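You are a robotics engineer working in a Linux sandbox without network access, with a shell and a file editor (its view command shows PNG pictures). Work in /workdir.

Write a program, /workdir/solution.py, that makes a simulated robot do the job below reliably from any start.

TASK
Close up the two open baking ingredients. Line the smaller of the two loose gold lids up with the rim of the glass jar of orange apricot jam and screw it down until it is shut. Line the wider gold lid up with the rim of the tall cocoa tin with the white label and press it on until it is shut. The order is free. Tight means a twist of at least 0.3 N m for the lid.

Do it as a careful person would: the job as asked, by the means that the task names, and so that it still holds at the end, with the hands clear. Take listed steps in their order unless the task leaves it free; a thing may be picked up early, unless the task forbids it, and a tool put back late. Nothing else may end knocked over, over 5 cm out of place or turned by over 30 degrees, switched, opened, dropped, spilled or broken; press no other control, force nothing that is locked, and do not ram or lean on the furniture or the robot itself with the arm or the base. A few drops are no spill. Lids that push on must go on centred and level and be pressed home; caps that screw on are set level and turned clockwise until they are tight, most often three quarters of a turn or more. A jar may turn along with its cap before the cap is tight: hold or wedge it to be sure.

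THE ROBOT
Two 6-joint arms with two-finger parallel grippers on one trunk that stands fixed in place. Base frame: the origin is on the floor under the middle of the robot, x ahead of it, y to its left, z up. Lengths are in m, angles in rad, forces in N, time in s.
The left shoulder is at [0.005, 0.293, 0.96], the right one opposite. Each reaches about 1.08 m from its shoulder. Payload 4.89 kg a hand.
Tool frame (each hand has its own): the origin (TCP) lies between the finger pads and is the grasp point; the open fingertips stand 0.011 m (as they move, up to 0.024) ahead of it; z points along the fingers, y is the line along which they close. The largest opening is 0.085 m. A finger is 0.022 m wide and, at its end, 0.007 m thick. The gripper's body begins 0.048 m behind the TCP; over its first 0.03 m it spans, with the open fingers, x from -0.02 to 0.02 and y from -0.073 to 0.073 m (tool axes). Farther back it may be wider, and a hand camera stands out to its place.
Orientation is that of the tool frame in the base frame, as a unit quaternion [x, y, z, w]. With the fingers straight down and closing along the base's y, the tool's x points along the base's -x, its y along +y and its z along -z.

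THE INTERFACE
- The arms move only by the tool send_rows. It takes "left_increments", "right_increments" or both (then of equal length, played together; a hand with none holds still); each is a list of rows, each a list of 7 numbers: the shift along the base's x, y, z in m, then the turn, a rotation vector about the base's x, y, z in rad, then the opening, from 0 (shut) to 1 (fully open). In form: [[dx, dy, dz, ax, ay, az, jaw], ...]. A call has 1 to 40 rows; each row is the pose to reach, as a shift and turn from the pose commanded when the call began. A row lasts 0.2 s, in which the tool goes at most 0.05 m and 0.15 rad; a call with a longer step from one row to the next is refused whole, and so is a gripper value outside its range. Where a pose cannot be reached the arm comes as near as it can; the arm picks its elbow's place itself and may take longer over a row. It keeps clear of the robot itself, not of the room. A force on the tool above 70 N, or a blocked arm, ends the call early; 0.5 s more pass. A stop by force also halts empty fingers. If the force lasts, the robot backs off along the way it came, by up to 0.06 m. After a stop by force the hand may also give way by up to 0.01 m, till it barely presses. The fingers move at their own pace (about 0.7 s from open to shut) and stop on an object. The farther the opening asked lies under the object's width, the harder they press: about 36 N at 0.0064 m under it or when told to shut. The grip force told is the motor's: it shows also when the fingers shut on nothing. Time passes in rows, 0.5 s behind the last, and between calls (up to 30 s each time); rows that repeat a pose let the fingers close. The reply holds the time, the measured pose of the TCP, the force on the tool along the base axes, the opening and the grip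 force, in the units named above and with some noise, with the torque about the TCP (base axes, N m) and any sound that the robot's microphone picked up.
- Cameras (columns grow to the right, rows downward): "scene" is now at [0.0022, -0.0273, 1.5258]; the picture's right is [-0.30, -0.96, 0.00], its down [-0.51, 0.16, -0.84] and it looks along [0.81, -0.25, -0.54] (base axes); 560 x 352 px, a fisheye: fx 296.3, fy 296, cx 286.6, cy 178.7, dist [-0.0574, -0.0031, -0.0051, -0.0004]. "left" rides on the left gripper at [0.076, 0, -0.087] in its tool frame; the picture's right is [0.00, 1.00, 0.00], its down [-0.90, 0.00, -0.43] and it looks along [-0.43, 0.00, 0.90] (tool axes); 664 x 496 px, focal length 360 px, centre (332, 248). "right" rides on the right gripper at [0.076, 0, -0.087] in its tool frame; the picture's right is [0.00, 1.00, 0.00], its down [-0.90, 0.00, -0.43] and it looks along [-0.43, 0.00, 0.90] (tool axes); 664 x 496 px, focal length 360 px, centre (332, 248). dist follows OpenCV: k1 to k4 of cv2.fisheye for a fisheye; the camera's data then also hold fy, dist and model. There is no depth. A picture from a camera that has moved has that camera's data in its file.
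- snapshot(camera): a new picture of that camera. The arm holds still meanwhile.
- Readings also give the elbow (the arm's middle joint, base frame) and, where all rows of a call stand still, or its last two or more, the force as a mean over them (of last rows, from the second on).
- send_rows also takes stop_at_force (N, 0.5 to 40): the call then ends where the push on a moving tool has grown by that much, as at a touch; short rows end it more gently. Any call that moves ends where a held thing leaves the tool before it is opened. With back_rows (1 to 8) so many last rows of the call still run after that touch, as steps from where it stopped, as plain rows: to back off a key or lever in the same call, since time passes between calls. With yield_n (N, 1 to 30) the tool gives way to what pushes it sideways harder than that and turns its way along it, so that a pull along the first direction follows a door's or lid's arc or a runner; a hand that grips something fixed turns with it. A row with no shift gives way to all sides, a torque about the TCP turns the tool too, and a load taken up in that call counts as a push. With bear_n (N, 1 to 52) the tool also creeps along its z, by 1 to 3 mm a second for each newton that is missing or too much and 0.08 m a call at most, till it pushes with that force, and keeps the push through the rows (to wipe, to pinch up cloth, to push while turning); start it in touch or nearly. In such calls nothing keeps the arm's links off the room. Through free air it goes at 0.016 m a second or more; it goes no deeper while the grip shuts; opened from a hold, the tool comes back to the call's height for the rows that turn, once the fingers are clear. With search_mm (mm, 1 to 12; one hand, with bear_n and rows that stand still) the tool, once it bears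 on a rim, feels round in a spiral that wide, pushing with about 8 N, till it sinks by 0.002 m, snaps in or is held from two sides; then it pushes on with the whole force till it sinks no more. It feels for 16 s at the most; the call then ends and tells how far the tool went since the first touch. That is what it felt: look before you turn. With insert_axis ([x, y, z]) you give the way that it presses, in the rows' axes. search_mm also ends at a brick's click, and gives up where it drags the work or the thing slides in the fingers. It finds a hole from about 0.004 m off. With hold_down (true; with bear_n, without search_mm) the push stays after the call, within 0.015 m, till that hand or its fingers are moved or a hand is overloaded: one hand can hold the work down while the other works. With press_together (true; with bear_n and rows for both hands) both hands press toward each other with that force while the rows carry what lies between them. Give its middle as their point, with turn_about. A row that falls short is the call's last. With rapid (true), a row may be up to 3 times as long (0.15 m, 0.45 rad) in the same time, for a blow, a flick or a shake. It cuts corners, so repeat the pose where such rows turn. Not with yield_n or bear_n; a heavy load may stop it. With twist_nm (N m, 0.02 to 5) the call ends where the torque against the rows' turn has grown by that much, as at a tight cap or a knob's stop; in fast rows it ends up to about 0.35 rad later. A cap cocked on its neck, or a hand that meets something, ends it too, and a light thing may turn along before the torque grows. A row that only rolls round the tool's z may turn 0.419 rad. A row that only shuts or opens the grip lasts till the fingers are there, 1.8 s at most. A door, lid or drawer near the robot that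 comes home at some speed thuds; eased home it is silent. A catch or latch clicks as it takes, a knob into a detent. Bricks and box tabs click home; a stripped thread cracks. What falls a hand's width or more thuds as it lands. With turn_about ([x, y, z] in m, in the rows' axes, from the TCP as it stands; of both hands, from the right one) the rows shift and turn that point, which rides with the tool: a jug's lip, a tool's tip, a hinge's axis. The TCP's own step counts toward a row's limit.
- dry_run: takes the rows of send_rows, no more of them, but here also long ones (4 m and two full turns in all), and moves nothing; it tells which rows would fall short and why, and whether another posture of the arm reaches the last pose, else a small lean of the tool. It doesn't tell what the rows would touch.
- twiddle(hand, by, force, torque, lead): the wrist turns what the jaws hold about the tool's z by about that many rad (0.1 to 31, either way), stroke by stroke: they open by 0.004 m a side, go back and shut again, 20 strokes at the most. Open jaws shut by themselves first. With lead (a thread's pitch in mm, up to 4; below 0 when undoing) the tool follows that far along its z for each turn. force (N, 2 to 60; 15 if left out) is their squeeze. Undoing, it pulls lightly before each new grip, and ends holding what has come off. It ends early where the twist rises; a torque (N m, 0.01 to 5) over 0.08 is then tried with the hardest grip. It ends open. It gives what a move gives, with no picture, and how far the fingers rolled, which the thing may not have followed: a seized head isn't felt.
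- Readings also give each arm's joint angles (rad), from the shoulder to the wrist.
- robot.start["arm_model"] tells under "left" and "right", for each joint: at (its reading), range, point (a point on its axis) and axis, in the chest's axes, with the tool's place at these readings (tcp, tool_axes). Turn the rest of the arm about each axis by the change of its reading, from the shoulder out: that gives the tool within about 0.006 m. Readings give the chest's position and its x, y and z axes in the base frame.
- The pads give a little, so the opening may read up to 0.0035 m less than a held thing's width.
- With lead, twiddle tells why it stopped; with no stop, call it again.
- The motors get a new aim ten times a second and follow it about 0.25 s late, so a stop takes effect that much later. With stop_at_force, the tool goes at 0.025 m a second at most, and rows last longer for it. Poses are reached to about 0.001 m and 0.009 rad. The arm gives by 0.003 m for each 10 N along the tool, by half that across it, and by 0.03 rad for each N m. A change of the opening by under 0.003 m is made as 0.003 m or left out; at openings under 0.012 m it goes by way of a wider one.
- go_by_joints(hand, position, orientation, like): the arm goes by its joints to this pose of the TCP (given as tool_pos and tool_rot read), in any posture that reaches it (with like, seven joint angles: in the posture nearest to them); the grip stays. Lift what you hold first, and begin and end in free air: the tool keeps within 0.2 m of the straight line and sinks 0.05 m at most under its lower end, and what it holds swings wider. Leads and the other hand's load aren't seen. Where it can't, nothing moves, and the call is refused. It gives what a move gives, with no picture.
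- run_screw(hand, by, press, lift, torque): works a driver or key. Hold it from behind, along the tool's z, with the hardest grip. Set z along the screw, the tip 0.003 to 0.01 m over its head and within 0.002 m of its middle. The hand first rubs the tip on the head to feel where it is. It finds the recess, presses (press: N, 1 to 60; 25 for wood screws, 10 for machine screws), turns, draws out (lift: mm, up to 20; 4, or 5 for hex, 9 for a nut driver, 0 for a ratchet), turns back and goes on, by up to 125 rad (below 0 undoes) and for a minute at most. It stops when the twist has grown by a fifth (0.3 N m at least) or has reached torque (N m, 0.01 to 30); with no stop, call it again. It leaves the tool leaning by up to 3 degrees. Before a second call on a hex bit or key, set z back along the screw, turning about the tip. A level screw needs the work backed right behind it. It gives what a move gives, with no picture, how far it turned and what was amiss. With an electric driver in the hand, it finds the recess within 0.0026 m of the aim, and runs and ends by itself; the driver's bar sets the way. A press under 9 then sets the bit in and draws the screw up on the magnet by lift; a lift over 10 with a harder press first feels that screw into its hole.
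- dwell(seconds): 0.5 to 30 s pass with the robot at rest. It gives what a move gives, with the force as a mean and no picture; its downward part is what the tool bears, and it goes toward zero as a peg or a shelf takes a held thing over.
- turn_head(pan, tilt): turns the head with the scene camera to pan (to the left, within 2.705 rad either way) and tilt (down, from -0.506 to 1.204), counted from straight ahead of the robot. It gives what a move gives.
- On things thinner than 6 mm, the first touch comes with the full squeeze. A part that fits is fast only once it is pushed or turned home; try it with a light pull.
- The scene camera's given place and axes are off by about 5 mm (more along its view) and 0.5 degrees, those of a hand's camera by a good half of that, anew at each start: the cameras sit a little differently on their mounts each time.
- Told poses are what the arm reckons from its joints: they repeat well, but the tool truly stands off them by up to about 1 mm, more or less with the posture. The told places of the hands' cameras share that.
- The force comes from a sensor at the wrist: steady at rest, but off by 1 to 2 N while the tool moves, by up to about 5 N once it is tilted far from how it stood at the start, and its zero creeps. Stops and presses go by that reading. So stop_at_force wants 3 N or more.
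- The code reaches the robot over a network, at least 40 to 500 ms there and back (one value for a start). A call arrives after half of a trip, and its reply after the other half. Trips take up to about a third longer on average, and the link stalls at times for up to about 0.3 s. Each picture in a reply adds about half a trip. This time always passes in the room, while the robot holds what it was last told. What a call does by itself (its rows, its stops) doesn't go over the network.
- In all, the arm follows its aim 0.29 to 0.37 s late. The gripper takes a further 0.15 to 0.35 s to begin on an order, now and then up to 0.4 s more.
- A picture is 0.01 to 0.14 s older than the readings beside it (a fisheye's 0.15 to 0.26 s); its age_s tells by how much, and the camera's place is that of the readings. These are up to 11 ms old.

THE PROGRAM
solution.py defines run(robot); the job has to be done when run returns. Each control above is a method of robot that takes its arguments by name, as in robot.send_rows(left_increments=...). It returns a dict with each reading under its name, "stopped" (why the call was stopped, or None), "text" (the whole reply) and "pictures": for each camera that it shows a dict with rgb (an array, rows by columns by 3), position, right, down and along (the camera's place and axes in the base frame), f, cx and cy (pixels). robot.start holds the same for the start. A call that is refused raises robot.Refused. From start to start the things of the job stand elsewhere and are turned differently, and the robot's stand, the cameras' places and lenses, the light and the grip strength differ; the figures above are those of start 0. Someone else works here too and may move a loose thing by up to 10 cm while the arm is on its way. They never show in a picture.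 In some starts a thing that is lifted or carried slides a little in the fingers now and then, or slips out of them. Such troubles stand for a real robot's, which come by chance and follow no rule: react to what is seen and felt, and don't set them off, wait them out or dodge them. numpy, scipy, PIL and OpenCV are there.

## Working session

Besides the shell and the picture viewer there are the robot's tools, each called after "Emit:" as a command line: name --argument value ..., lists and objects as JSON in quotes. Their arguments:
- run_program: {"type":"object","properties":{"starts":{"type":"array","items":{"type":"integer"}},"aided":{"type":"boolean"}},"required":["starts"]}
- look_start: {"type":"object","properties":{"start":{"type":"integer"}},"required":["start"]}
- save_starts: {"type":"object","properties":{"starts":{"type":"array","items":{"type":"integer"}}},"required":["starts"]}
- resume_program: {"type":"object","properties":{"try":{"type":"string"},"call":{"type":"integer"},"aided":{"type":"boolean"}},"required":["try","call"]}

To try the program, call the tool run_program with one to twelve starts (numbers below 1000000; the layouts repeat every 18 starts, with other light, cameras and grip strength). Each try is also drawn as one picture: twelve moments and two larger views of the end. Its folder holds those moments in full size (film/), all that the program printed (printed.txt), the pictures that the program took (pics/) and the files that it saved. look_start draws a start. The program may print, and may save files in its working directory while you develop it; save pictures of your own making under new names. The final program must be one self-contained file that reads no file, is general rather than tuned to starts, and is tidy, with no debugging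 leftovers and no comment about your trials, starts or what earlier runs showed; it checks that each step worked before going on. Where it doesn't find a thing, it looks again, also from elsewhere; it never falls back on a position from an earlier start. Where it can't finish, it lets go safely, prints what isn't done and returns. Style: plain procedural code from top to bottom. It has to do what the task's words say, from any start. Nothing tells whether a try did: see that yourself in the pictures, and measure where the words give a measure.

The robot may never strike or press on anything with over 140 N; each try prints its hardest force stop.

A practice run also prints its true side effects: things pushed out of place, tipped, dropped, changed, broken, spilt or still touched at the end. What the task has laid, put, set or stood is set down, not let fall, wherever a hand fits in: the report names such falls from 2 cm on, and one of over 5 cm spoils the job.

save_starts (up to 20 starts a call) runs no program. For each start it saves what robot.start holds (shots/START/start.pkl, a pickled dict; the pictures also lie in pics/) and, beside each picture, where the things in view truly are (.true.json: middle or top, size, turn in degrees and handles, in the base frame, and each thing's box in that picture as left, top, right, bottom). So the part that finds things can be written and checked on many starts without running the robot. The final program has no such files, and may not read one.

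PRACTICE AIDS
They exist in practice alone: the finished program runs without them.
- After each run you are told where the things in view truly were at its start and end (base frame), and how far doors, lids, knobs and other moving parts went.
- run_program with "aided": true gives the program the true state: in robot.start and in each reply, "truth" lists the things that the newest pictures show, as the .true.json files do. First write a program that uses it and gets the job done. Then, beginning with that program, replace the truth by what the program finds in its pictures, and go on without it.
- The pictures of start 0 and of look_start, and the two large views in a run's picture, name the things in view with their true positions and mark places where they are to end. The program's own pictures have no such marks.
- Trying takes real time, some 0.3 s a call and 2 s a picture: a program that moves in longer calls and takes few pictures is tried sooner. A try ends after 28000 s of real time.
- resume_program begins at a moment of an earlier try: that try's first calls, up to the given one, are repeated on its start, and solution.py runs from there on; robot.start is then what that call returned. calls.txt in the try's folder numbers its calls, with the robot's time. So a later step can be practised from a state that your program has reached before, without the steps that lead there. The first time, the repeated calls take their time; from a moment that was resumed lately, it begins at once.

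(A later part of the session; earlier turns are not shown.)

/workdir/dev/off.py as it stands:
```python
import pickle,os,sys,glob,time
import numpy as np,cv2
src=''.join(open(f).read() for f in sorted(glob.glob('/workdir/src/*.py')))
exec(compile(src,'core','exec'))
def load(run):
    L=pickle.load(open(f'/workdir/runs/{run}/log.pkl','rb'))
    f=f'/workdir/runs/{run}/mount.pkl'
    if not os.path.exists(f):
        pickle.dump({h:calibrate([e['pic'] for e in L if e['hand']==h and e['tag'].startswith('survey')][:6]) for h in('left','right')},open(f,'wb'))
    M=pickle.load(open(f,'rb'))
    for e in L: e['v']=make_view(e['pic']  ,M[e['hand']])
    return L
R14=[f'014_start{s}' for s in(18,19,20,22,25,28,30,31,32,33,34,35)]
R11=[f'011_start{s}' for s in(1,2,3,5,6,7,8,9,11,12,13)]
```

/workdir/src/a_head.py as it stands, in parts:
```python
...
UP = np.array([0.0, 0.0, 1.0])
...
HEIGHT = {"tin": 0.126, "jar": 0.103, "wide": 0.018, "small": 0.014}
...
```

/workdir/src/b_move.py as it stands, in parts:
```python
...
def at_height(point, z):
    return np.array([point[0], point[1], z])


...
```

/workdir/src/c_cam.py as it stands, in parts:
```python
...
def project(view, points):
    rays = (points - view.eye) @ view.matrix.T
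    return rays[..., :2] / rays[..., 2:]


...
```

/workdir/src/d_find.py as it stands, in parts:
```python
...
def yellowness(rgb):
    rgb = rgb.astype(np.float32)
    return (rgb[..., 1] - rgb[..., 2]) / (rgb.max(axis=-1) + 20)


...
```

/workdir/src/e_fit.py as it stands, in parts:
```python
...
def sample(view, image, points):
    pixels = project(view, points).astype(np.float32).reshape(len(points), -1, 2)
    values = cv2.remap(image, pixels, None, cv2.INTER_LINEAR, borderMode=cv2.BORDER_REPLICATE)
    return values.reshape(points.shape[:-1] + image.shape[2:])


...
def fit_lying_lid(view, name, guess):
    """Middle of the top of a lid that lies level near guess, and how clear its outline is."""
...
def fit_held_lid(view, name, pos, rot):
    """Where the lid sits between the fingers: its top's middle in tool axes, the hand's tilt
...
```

View /workdir/m.png

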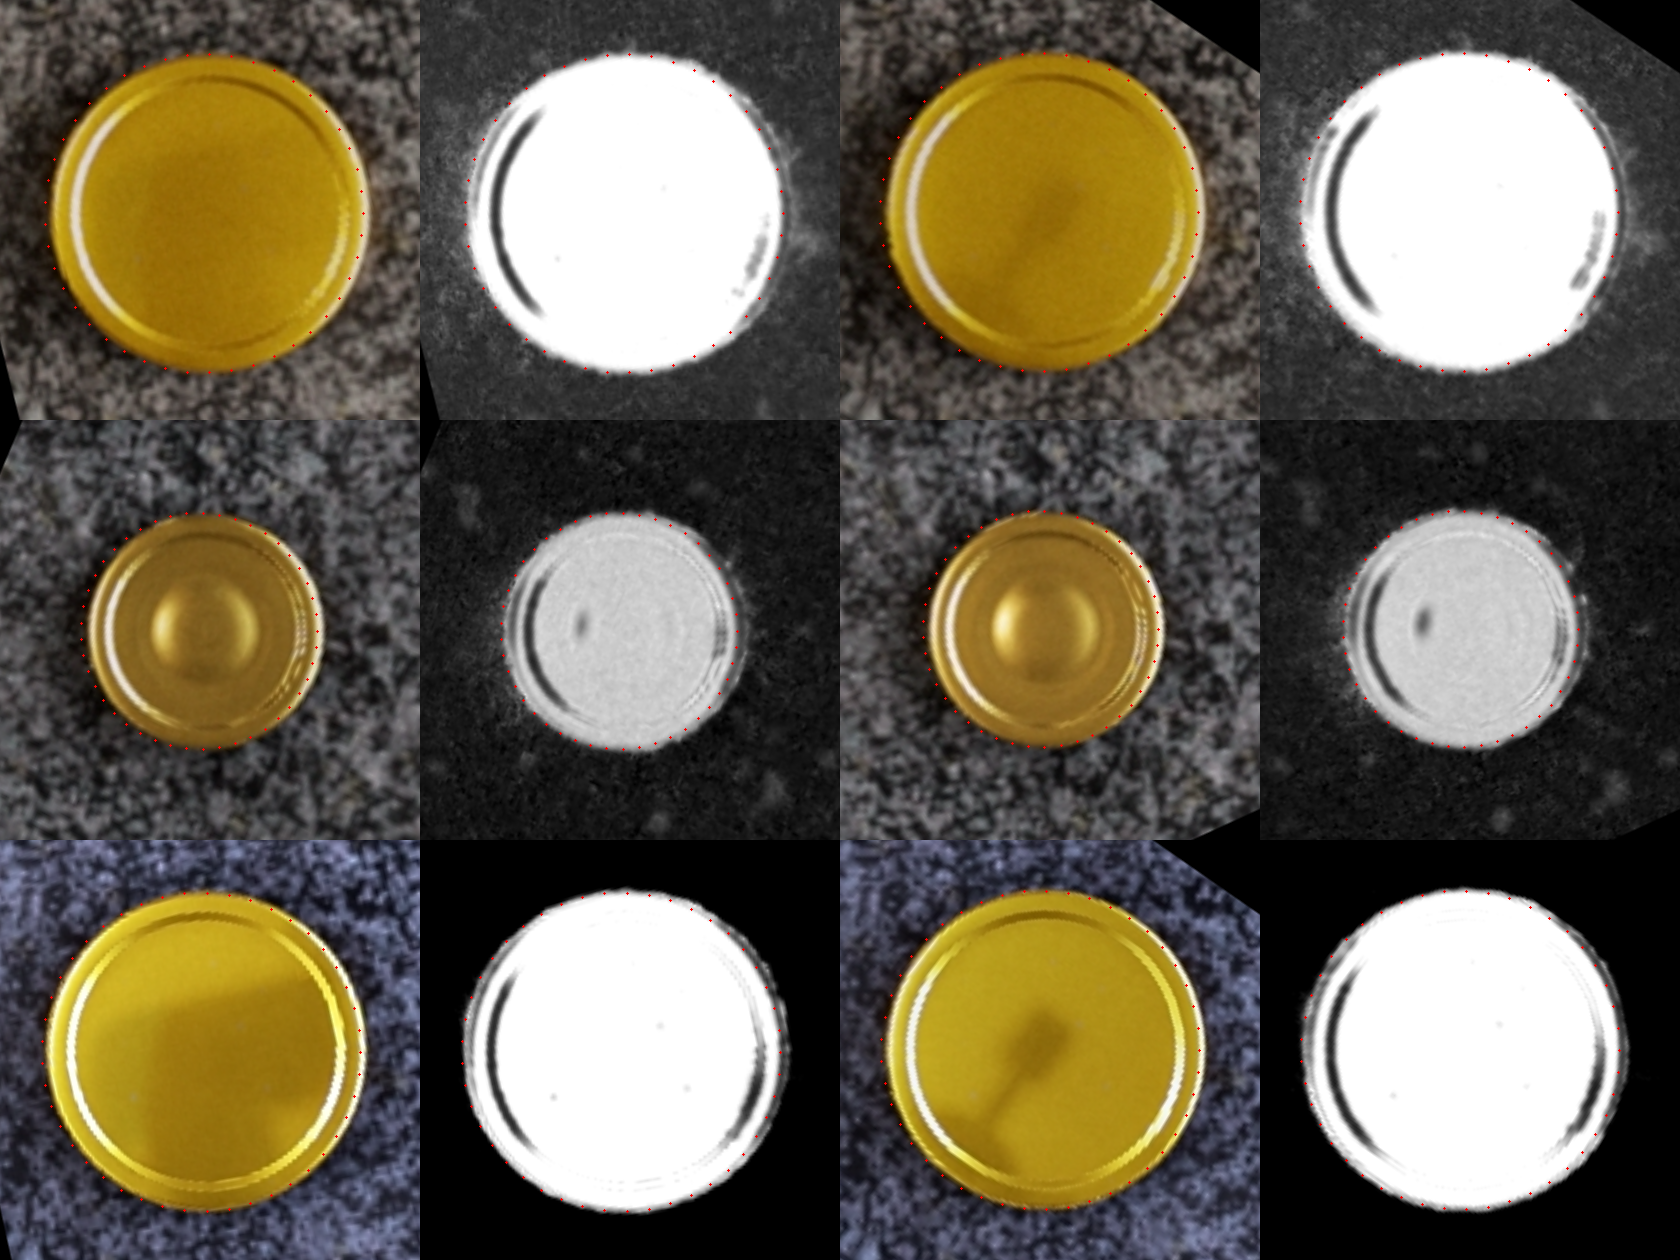

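```bash
cd /workdir; cat > dev/t8.py <<'E'
exec(open('/workdir/dev/off.py').read())
def lid_images(view):
    rgb=view.rgb.astype(np.float32)/255
    return np.clip(yellowness(view.rgb),0,.4), rgb@np.float32([.5,.5,-K]), rgb
def lid_score(view, name, images, tops, frames, blur):
    top_radius, skirt_radius, groove_radius = LID_SHAPE[name]
    colour, warm, shade = images
    spokes = SPOKES @ frames.transpose(0, 2, 1)
    tops, axes = tops[:, None], frames[:, None, :, 2]
    facing = ((view.eye - tops) * spokes).sum(axis=2, keepdims=True) > skirt_radius
    outline = tops + np.where(facing, skirt_radius * spokes - HEIGHT[name] * axes, top_radius * spokes)
    im=colour if blur>0.0009 else warm
    edge = sample(view, im, outline - blur * spokes) - sample(view, im, outline + blur * spokes)
    edge=np.tanh(edge/.15) if blur>0.0009 else edge/np.sqrt(np.abs(edge)+.02)*2
    inner, groove, outer = (sample(view, shade, tops + (groove_radius + gap) * spokes) for gap in (-0.0017, 0, 0.0017))
    line = np.minimum(np.linalg.norm(groove - inner, axis=2), np.linalg.norm(groove - outer, axis=2))
    return edge.mean(axis=1), np.sqrt(line).mean(axis=1)
LS={r:None for r in R11}
for K in (0.25,0.5,.75):
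  D={'wide':[],'small':[]}
  for run in R14:
    L=load(run); T=L[-1]['truth']; o={}
    for n,h in(('tin','left'),('tin','right'),('wide','left'),('small','right')):
        c=at_height(T[n]['centre'],0.9+HEIGHT[n]); o[n,h]=[]
        for e in L:
            if e['tag']!='over' or e['hand']!=h or np.hypot(*(project(e['v'],c)-[332,102]))>25: continue
            o[n,h].append(((fit_mouth if n in MOUTH else fit_lying_lid)(e['v'],n,c+[.004,-.003,0])[0]-c)[:2]*1e3)
    for n,h in (('wide','left'),('small','right')): D[n].append(np.r_[np.mean(o[n,h],0)-np.mean(o['tin',h],0),o[n,h][0]-o[n,h][1]])
  for n in D: print(K,n,'vs tin, yaw diff: mean',np.mean(D[n],0).round(2),'sd',np.std(D[n],0).round(2))
  D={'wide':[],'small':[]}
  for run in R11:
    L=load(run)
    for n in D:
        G=[[e for e in L if e['tag']==n+t][0] for t in('_high','_mid','_low','_gripped')]
        c=at_height(G[2]['truth'][n]['centre'],0.9+HEIGHT[n])
        P=[fit_lying_lid(e['v'],n,c)[0] for e in G]; e=G[3]; rot=Rotation.from_quat(e['rot']); pos=np.array(e['tcp'])
        o,t,q=fit_held_lid(e['v'],n,pos,rot); ref=rot.inv().apply(P[3]-pos); z=rot.apply(UP); x=rot.apply([1,0,0])
        D[n].append(np.r_[rot.inv().apply(P[1]-P[0])[:2]*1e3,rot.inv().apply(P[2]-P[0])[:2]*1e3,ref[1]*1e3,(o-ref)*1e3,np.degrees(t-np.arcsin(-x[2])*0),np.degrees(np.arcsin(x[2]))])
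  for n in D: print('   ',n,'mid-high,low-high,grip y,held-lying,tilt: med',np.median(D[n],0).round(2),'\n       sd',np.std(D[n],0).round(2))
print(np.round(D['wide'],1));print(np.round(D['small'],1))
E
time python dev/t8.py
```

```text
0.25 wide vs tin, yaw diff: mean [0.13 0.12 0.38 0.33] sd [0.23 0.27 0.32 0.33]
0.25 small vs tin, yaw diff: mean [-0.28  0.12 -0.09  0.35] sd [0.15 0.23 0.34 0.24]
    wide mid-high,low-high,grip y,held-lying,tilt: med [ 0.31  0.01 -0.    0.17  0.35 -0.16 -0.02  0.11  0.29 -0.25] 
       sd [0.92 0.51 0.84 0.65 1.05 1.47 0.87 0.77 3.   2.82]
    small mid-high,low-high,grip y,held-lying,tilt: med [ 0.15  0.13 -0.1   0.38  0.19 -0.53  0.03  0.78 -0.57  0.14] 
       sd [0.19 0.24 0.88 0.26 0.41 0.8  0.17 0.69 0.82 0.2 ]
0.5 wide vs tin, yaw diff: mean [0.12 0.11 0.38 0.32] sd [0.23 0.27 0.32 0.33]
0.5 small vs tin, yaw diff: mean [-0.28  0.13 -0.09  0.36] sd [0.15 0.23 0.34 0.23]
    wide mid-high,low-high,grip y,held-lying,tilt: med [ 0.37 -0.08 -0.    0.09  0.35 -0.15 -0.04  0.02  0.29 -0.25] 
       sd [1.06 1.37 1.33 0.35 0.98 1.41 0.83 0.78 3.   2.82]
    small mid-high,low-high,grip y,held-lying,tilt: med [ 0.09  0.16 -0.2   0.33  0.54 -0.42 -0.01  0.69 -0.57  0.14] 
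       sd [0.23 0.24 0.9  0.26 0.51 1.13 0.53 0.75 0.69 0.2 ]
0.75 wide vs tin, yaw diff: mean [0.1  0.09 0.33 0.32] sd [0.23 0.27 0.33 0.34]
0.75 small vs tin, yaw diff: mean [-0.28  0.13 -0.1   0.35] sd [0.14 0.22 0.32 0.24]
    wide mid-high,low-high,grip y,held-lying,tilt: med [ 0.31 -0.22  0.02 -0.01  0.11 -0.11  0.01  0.1   0.57 -0.25] 
       sd [1.29 1.36 1.33 0.39 0.74 1.66 0.54 1.07 3.25 2.82]
    small mid-high,low-high,grip y,held-lying,tilt: med [ 0.16  0.21 -0.23  0.29  0.6  -0.33 -0.    0.6  -0.29  0.14] 
       sd [0.72 0.34 0.89 0.49 0.36 1.13 0.32 0.73 1.95 0.2 ]
[[ 4.4 -1.5  4.2 -1.2 -1.1 -5.5  1.3  1.5  4.9 -0.2]
 [ 1.3 -4.6 -0.7  0.1  0.5  0.2  0.  -0.5  0.6 -0.3]
 [ 0.   0.1 -0.2  0.   1.4 -1.1 -0.5  1.8  4.3  0.1]
 [ 0.4 -0.2  0.5 -0.   0.4 -0.1 -0.1  0.2  0.   0.1]
 [-0.7 -0.3 -0.9 -0.2  0.1  0.4  0.2 -0.5  0.  -0.3]
 [-0.3 -0.5 -0.7 -0.3  1.5  1.1 -1.2 -2.4 10.9 -9.9]
 [ 0.2  0.3  0.1  0.3 -0.  -0.1 -0.   0.2  0.  -0.2]
 [ 0.2  0.2  0.   0.2  0.5 -0.1  0.   0.   0.6 -0.3]
 [ 0.6  0.4  0.5  0.3 -0.6 -0.4 -0.1  0.5  0.3  0. ]
 [ 0.4 -0.3  0.5 -0.2 -0.   0.2  0.1 -0.9  0.3 -0.1]
 [ 0.3 -0.2 -0.  -0.1 -0.3 -0.2  0.   0.1  0.6 -0.3]]
[[ 2.4  0.9  2.6  1.7  1.  -3.6 -1.  -0.7  0.  -0.1]
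 [ 0.1  0.  -0.1  0.3  0.8 -0.4 -0.   0.6 -0.3 -0.1]
 [ 0.2  0.3 -0.5  0.2  0.7  0.8  0.2 -0.8 -0.9  0.2]
 [ 0.4  0.5  0.5  0.3  0.7 -0.5 -0.   0.9 -0.9  0.1]
 [ 0.2 -0.2 -0.5  0.2  0.7  0.6  0.  -0.5 -0.3  0.3]
 [-0.2 -0.1 -0.2 -0.1 -0.1  0.   0.   0.9 -2.9  0.6]
 [ 0.3  0.3  0.4  0.6  0.3 -0.3  0.1  0.8 -1.1  0.1]
 [-0.1  0.5 -0.3  0.6  0.6 -0.7 -0.1  0.7  0.   0.3]
 [-0.3  0.  -0.8  0.1  0.3 -0.8  0.4  1.3 -0.6  0. ]
 [ 0.2 -0.2  0.2 -0.1 -0.1  0.4 -0.1 -0.7  5.4  0.3]
 [-0.3  0.2 -0.6  0.4  0.2 -0.3 -0.   0.1  0.9 -0.1]]
real	0m45.842s
user	0m45.295s
sys	0m1.360s
```

```bash
cd /workdir; cat > dev/t8.py <<'E'
exec(open('/workdir/dev/off.py').read())
def lid_images(view):
    rgb=view.rgb.astype(np.float32)/255
    return np.dstack([np.clip(yellowness(view.rgb),0,.4), rgb@np.float32([.5,.5,-K])]), rgb
def lid_score(view, name, images, tops, frames, blur):
    top_radius, skirt_radius, groove_radius = LID_SHAPE[name]
    gold, shade = images
    spokes = SPOKES @ frames.transpose(0, 2, 1)
    tops, axes = tops[:, None], frames[:, None, :, 2]
    facing = ((view.eye - tops) * spokes).sum(axis=2, keepdims=True) > skirt_radius
    outline = tops + np.where(facing, skirt_radius * spokes - HEIGHT[name] * axes, top_radius * spokes)
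    edge = sample(view, gold, outline - blur * spokes) - sample(view, gold, outline + blur * spokes)
    edge=(edge/np.sqrt(np.abs(edge)+.02)).mean(axis=1)
    inner, groove, outer = (sample(view, shade, tops + (groove_radius + gap) * spokes) for gap in (-0.0017, 0, 0.0017))
    line = np.sqrt(np.sqrt(np.maximum(0,((groove - inner)*(groove - outer)).sum(axis=2))+1e-4)).mean(axis=1)
    return edge[:,1]+edge[:,0]*W1*(blur/.001)**PW+WG*line, 0*line
DATA=[]
for run in R11:
    L=load(run)
    for n in('wide','small'): DATA.append((run,n,[[e for e in L if e['tag']==n+t][0] for t in('_high','_mid','_low','_gripped')]))
for K,W1,PW,WG in eval(sys.argv[1]):
  D={'wide':[],'small':[]}
  for run,n,G in DATA:
        c=at_height(G[2]['truth'][n]['centre'],0.9+HEIGHT[n])
        P=[fit_lying_lid(e['v'],n,c)[0] for e in G]; e=G[3]; rot=Rotation.from_quat(e['rot']); pos=np.array(e['tcp'])
        o,t,q=fit_held_lid(e['v'],n,pos,rot); ref=rot.inv().apply(P[3]-pos); z=rot.apply(UP); x=rot.apply([1,0,0])
        D[n].append(np.r_[rot.inv().apply(P[1]-P[0])[:2]*1e3,rot.inv().apply(P[2]-P[0])[:2]*1e3,ref[1]*1e3,(o-ref)*1e3,np.degrees(t+np.arcsin(x[2])),q])
  print(K,W1,PW,WG)
  for n in D: print('   ',n,'mean',np.mean(D[n],0).round(1),' sd',np.std(D[n],0).round(1))
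if len(sys.argv)>2: print(np.round(D['wide'],2));print(np.round(D['small'],2))
E
time python dev/t8.py "[(.25,1,1,1),(.25,1,1,2),(.25,.5,0,1),(.4,1,2,1.5),(0,1,1,1),(.25,0,0,1)]"
```

```text
0.25 1 1 1
    wide mean [ 0.1  0.   0.   0.1  0.3  0.1 -0.2 -0.1 -0.2  1.1]  sd [0.4 0.2 0.4 0.2 0.6 0.4 0.3 1.  1.  0.1]
    small mean [ 0.2  0.1 -0.   0.2  0.4 -0.2 -0.   0.1  0.1  1. ]  sd [0.2 0.2 0.4 0.2 0.4 0.6 0.1 0.7 0.6 0.1]
0.25 1 1 2
    wide mean [ 0.1  0.1  0.   0.1  0.3  0.  -0.1  0.  -0.2  1.8]  sd [0.4 0.2 0.4 0.2 0.5 0.5 0.3 1.  0.8 0.2]
    small mean [ 0.2  0.1  0.   0.2  0.4 -0.3 -0.   0.1  0.3  1.7]  sd [0.3 0.2 0.4 0.2 0.4 0.7 0.2 0.7 0.6 0.2]
0.25 0.5 0 1
    wide mean [ 0.1  0.   0.   0.1  0.3  0.1 -0.2 -0.1 -0.2  1.2]  sd [0.4 0.3 0.4 0.2 0.6 0.4 0.3 1.  1.  0.1]
    small mean [ 0.1  0.1  0.   0.2  0.4 -0.2 -0.   0.1  0.   1. ]  sd [0.2 0.2 0.4 0.2 0.4 0.6 0.1 0.7 0.6 0.1]
0.4 1 2 1.5
    wide mean [ 0.1  0.1  0.   0.1  0.3  0.  -0.1  0.  -0.2  1.4]  sd [0.4 0.2 0.4 0.1 0.6 0.5 0.3 1.  0.8 0.2]
    small mean [ 0.1  0.1 -0.   0.2  0.5 -0.4 -0.   0.3  0.1  1.3]  sd [0.2 0.2 0.4 0.2 0.4 0.7 0.2 0.6 0.6 0.2]
0 1 1 1
    wide mean [ 0.1  0.   0.   0.1  0.3  0.1 -0.2 -0.  -0.2  1.1]  sd [0.4 0.3 0.4 0.2 0.6 0.4 0.3 1.  1.  0.1]
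    small mean [ 0.1  0.1 -0.1  0.2  0.4 -0.3 -0.   0.3 -0.1  1. ]  sd [0.2 0.2 0.4 0.2 0.4 0.7 0.2 0.7 0.5 0.1]
0.25 0 0 1
    wide mean [ 0.1  0.   0.   0.1  0.2 -0.2 -0.   0.3 -0.2  1.1]  sd [0.4 0.2 0.4 0.1 0.6 1.1 0.4 1.6 0.9 0.1]
    small mean [ 0.1  0.1 -0.1  0.2  0.5 -0.4 -0.   0.8 -1.3  0.9]  sd [0.2 0.2 0.4 0.2 0.4 0.9 0.2 0.9 3.5 0.2]
real	1m6.623s
user	1m6.599s
sys	0m0.204s
```

```bash
cd /workdir; python - <<'E'
import pickle,cv2,numpy as np
exec(open('/workdir/dev/off.py').read())
L=load('011_start5'); out=[]
print([(i,e['tag'],e['truth']['wide']['centre'],e['truth']['wide']['tilt']) for i,e in enumerate(L) if i>9][:16])
for e in L:
    t=e['truth'].get('wide')
    if t and t['tilt']>150:
        px=project(e['v'],np.array(t['centre'])).astype(int)
        if 40<px[0]<624 and 40<px[1]<400: out.append(cv2.resize(cv2.getRectSubPix(e['v'].rgb[:,:,::-1].copy(),(170,170),tuple(map(float,px))),(425,425)))
cv2.imwrite('m.png',np.hstack(out[:4]))
E
grep -n -i -E "left the tool|LOST|heard" runs/011_start{5,12}/log.txt | cut -c1-260
```

```text
[(10, 'wide_low', [0.68, 0.08, 0.909], 0), (11, 'wide_gripped', [0.68, 0.079, 0.909], 0), (12, 'wide_lift1', [0.681, 0.079, 0.943], 0), (13, 'wide_lift2', [0.681, 0.079, 1.062], 0), (14, 'tin_beside', [0.663, 0.08, 0.909], 180), (15, 'tin_done', [0.663, 0.08, 0.909], 180), (16, 'after_loss', [0.663, 0.08, 0.909], 180), (17, 'small_high', [0.663, 0.08, 0.909], 180), (18, 'small_mid', [0.663, 0.08, 0.909], 180), (19, 'small_low', [0.663, 0.08, 0.909], 180), (20, 'small_gripped', [0.663, 0.08, 0.909], 180), (21, 'small_lift1', [0.663, 0.08, 0.909], 180), (22, 'small_lift2', [0.663, 0.08, 0.909], 180), (23, 'jar_beside', [0.663, 0.08, 0.909], 180), (24, 'jar_hover', [0.663, 0.08, 0.909], 180), (25, 'jar_touch', [0.663, 0.08, 0.909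], 180)]
runs/011_start5/log.txt:8:None t 49.4 z 1.0767 F [0.7, 0.0, 0.5] Mz 0.0 w 0.0194 2.1 ['row 4 (right hand): the held thing left the tool']
runs/011_start5/log.txt:10:LOST {'name': 'lid', 'centre': [0.663, 0.08, 0.909], 'size': [0.086, 0.086, 0.018], 'yaw': -177.0, 'tilt': 180, 'foot_top_z': [0.9, 0.919]}
runs/011_start5/log.txt:33:None t 121.6 z 1.0464 F [0.4, 0.7, -0.4] Mz -0.02 w 0.0202 0.2 ['row 1 (right hand): the held thing left the tool']
runs/011_start12/log.txt:9:None t 59.8 z 1.0753 F [-0.1, -0.6, -0.3] Mz -0.01 w 0.0433 1.5 ['row 2 (right hand): the held thing left the tool']
runs/011_start12/log.txt:11:LOST {'name': 'lid', 'centre': [0.646, 0.149, 0.944], 'size': [0.086, 0.086, 0.018], 'yaw': -66.0, 'tilt': 65, 'foot_top_z': [0.893, 0.994]}
runs/011_start12/log.txt:19:None t 82.4 z 0.9592 F [-0.4, 0.0, -0.4] Mz -0.03 w 0.0 34.6 ['row 2 (right hand): the held thing left the tool']
runs/011_start12/log.txt:21:LOST {'name': 'lid', 'centre': [0.663, 0.186, 0.909], 'size': [0.086, 0.086, 0.018], 'yaw': 175.0, 'tilt': 0, 'foot_top_z': [0.9, 0.918]}
runs/011_start12/log.txt:37:bear25 t 120.3 z 1.039 F [5.0, 0.8, 19.5] Mz 0.0 w 0.0818 42.5 ['heard: snap']
runs/011_start12/log.txt:60:None t 208.7 z 1.0306 F [-0.3, -0.4, 2.2] Mz -0.03 w 0.0207 0.4 ['row 1 (right hand): the held thing left the tool']
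```

View /workdir/m.png

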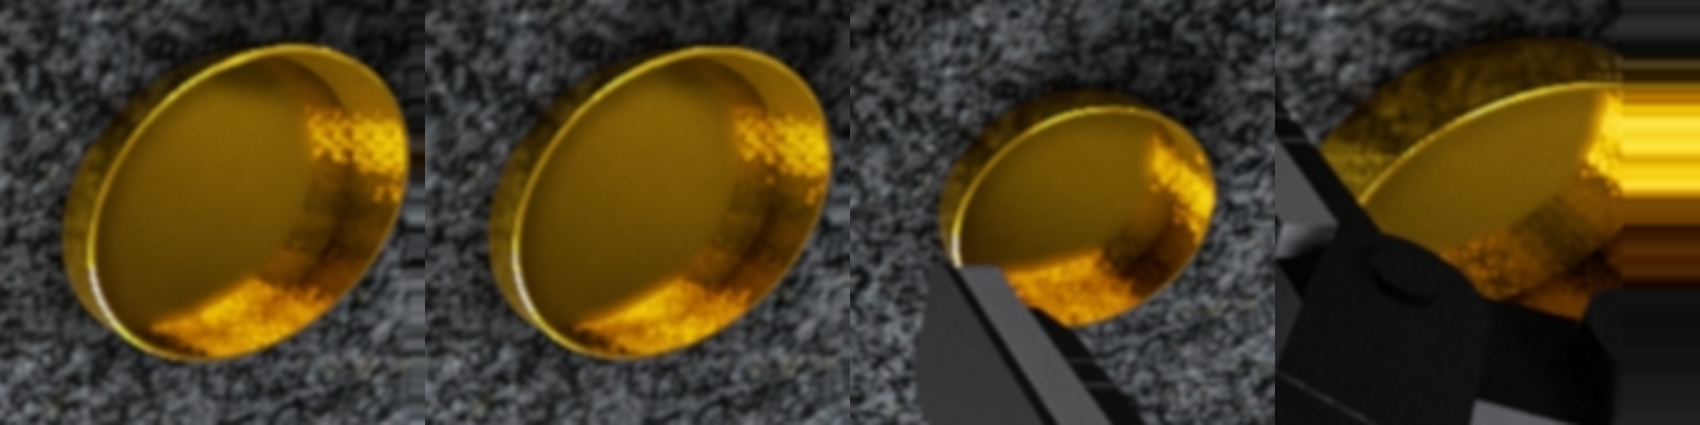

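```bash
cd /workdir; for s in 1 2 3 6 7 8 9 11 13; do echo "== $s"; grep -n -A5 -m1 -E "^touch" runs/011_start$s/log.txt | cut -c1-130 | grep -v MOVED; done | head -60; grep -E "^(turn|more|hold|in|before|grip|L) " runs/013_start0/printed.txt | cut -c1-170
```

```text
== 1
10:touch t 47.3 z 1.0541 F [0.6, -0.3, 0.9] Mz 0.01 w 0.0816 36.0 ['row 8 (left hand): FORCE']
11-   inhand wide [  0.6   0.3 -19.1] tilt 0 w 0.0816 36.0 t 47.3
12-   lid-goal [ 1.  1. 72.]
13-bear8 t 49.7 z 1.0538 F [0.7, 0.4, 8.5] Mz -0.01 w 0.0816 36.1 []
14-bear25 t 51.6 z 1.0533 F [0.2, 2.0, 23.9] Mz -0.04 w 0.0816 36.7 []
15-   lid-goal [ 0.  0. 58.] 0
== 2
10:touch t 53.5 z 1.0418 F [-0.3, -0.1, 1.5] Mz 0.0 w 0.0803 38.2 ['row 14 (left hand): FORCE']
11-   inhand wide [ -0.4  -0.5 -19.8] tilt 0 w 0.0803 38.2 t 53.5
12-   lid-goal [ 0.  0. 59.]
13-bear8 t 56.2 z 1.0416 F [-0.6, 0.0, 8.0] Mz 0.0 w 0.0803 37.8 []
14-bear25 t 58.2 z 1.0404 F [0.6, -2.4, 24.6] Mz 0.03 w 0.0803 37.7 ['heard: snap']
15-   lid-goal [ 0.  0. 57.] 0
== 3
10:touch t 52.1 z 1.04 F [0.5, -0.7, 1.4] Mz 0.02 w 0.0812 28.8 ['row 15 (left hand): FORCE']
11-   inhand wide [  0.4   0.2 -19. ] tilt 0 w 0.0812 28.8 t 52.1
12-   lid-goal [ 0.  0. 58.]
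13-bear8 t 54.8 z 1.0398 F [0.2, -0.5, 7.5] Mz 0.03 w 0.0812 28.2 []
14-bear25 t 56.9 z 1.0388 F [-0.7, 0.7, 25.5] Mz 0.01 w 0.0812 29.3 ['heard: snap']
15-   lid-goal [ 0.  0. 57.] 0
== 6
10:touch t 50.1 z 1.0538 F [0.3, 0.1, 0.0] Mz 0.0 w 0.0816 27.4 ['row 7 (right hand): FORCE']
11-   inhand wide [ -1.2   0.  -18.8] tilt 0 w 0.0816 27.4 t 50.1
12-   lid-goal [ 0. -1. 72.]
13-bear8 t 52.5 z 1.0535 F [0.8, -0.5, 8.8] Mz 0.03 w 0.0816 27.7 []
14-bear25 t 54.5 z 1.0388 F [2.2, 2.4, 20.9] Mz 0.0 w 0.0816 28.2 ['heard: snap']
15-   lid-goal [ 0.  0. 57.] 0
== 7
10:touch t 62.1 z 1.0412 F [0.2, 0.2, 1.1] Mz 0.03 w 0.0848 29.4 ['row 8 (right hand): FORCE']
11-   inhand wide [-0.5 -0.5 -6.2] tilt 1 w 0.0848 29.4 t 62.1
12-   lid-goal [ 0. -1. 72.]
13-bear8 t 65.2 z 1.0275 F [0.7, 0.1, 7.5] Mz 0.02 w 0.0845 30.1 []
14-bear25 t 67.4 z 1.0179 F [0.2, 0.0, 19.7] Mz -0.09 w 0.0838 29.6 ['heard: snap']
15-   lid-goal [ 0.  0. 57.] 0
== 8
10:touch t 52.1 z 1.0406 F [0.2, 0.3, 1.9] Mz -0.01 w 0.0815 33.7 ['row 15 (left hand): FORCE']
11-   inhand wide [ -0.5  -0.1 -19.6] tilt 0 w 0.0815 33.7 t 52.1
12-   lid-goal [ 0.  0. 58.]
13-bear8 t 54.7 z 1.0404 F [0.2, 0.5, 8.4] Mz -0.01 w 0.0815 33.6 []
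14-bear25 t 56.8 z 1.039 F [-1.3, 0.9, 25.1] Mz -0.02 w 0.0815 33.7 ['heard: snap']
15-   lid-goal [ 0.  0. 57.] 0
== 9
10:touch t 57.3 z 1.0427 F [-0.3, -0.9, 0.9] Mz 0.0 w 0.0847 30.6 ['row 8 (right hand): FORCE']
11-   inhand wide [ 0.8 -0.7 -7.7] tilt 0 w 0.0847 30.6 t 57.3
12-   lid-goal [ 0. -1. 72.]
13-bear8 t 60.0 z 1.03 F [-0.6, 0.5, 3.3] Mz 0.01 w 0.0847 30.3 []
14-bear25 t 62.1 z 1.019 F [-1.6, 0.6, 15.9] Mz -0.12 w 0.084 30.0 ['heard: snap']
15-   lid-goal [ 0.  0. 57.] 0
== 11
10:touch t 51.8 z 1.0406 F [0.7, 0.0, 1.5] Mz 0.01 w 0.0821 41.4 ['row 14 (left hand): FORCE']
11-   inhand wide [ -0.6  -0.2 -18.6] tilt 0 w 0.0821 41.4 t 51.8
12-   lid-goal [ 0.  0. 59.]
13-bear8 t 54.4 z 1.0403 F [0.5, 0.2, 6.6] Mz 0.01 w 0.0821 41.9 []
14-bear25 t 56.3 z 1.0392 F [-1.1, 1.0, 25.4] Mz 0.02 w 0.0821 42.1 ['heard: snap']
15-   lid-goal [ 0.  0. 57.] 0
== 13
10:touch t 51.1 z 1.054 F [0.3, 0.7, 1.2] Mz 0.03 w 0.0811 40.7 ['row 8 (left hand): FORCE']
11-   inhand wide [  0.    0.3 -19. ] tilt 0 w 0.0811 40.7 t 51.1
12-   lid-goal [ 0.  1. 72.]
before t 86.7 z 0.955 F [-0.1, -1.6, -0.5] Mz 0.13 w 0.0848 0.0 []
in t 91.9 z 0.9546 F [-0.1, -0.3, -1.0] Mz 0.0 w 0.0848 0.2 []
hold t 94.1 z 0.9548 F [0.3, -0.7, 2.0] Mz -0.03 w 0.0696 35.4 []
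grip t 96.4 z 1.0133 F [1.2, 0.1, -0.9] Mz 0.01 w 0.0608 35.5 []
turn t 102.6 z 1.0125 F [-4.5, 1.0, 7.7] Mz 0.04 w 0.0608 35.9 []
L t 102.6 z 0.9548 F [2.8, -1.0, 4.2] Mz -0.03 w 0.0696 35.5 []
grip t 110.9 z 1.0133 F [0.8, 0.5, 2.1] Mz 0.0 w 0.0608 35.8 []
turn t 116.5 z 1.0128 F [-1.2, 0.3, 0.6] Mz 0.23 w 0.0608 35.4 ['row 17 (right hand): the torque grew by the amount asked']
L t 116.5 z 0.9548 F [1.2, -0.2, 2.1] Mz -0.27 w 0.0696 35.7 ['row 17 (right hand): the torque grew by the amount asked']
more t 118.1 z 1.0127 F [0.2, -1.3, -0.6] Mz 1.25 w 0.0608 35.7 []
more t 119.8 z 1.0131 F [-4.2, 1.7, 1.2] Mz 1.15 w 0.0612 36.1 []
more t 121.4 z 1.0128 F [0.7, -1.4, 1.4] Mz 0.89 w 0.0612 36.0 []
more t 123.1 z 1.0129 F [-1.7, 3.2, 0.0] Mz 0.69 w 0.0608 35.3 []
```

```bash
cd /workdir; ls runs/013_start0/film runs/013_start0/pics; python - <<'E'
import cv2,glob,numpy as np
fs=sorted(glob.glob('runs/013_start0/film/*.png')); print(cv2.imread(fs[-1]).shape)
I=[cv2.imread(f) for f in (fs[-3],fs[-2],fs[-1])]
I=[cv2.resize(i,(int(i.shape[1]*520/i.shape[0]),520)) for i in I]
cv2.imwrite('m.png',np.hstack(I))
E
```

```text
runs/013_start0/film:
00_54s.png
01_60s.png
02_66s.png
03_75s.png
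04_87s.png
05_92s.png
06_95s.png
07_103s.png
08_109s.png
09_116s.png
10_123s.png
11_123s.png

runs/013_start0/pics:
053_right.json
053_right.png
061_left.json
061_left.png
065_left.json
065_left.png
066_scene.json
066_scene.png
070_right.json
070_right.png
078_right.json
078_right.png
080_right.json
080_right.png
082_right.json
082_right.png
084_right.json
084_right.png
087_right.json
087_right.png
(400, 640, 3)
```

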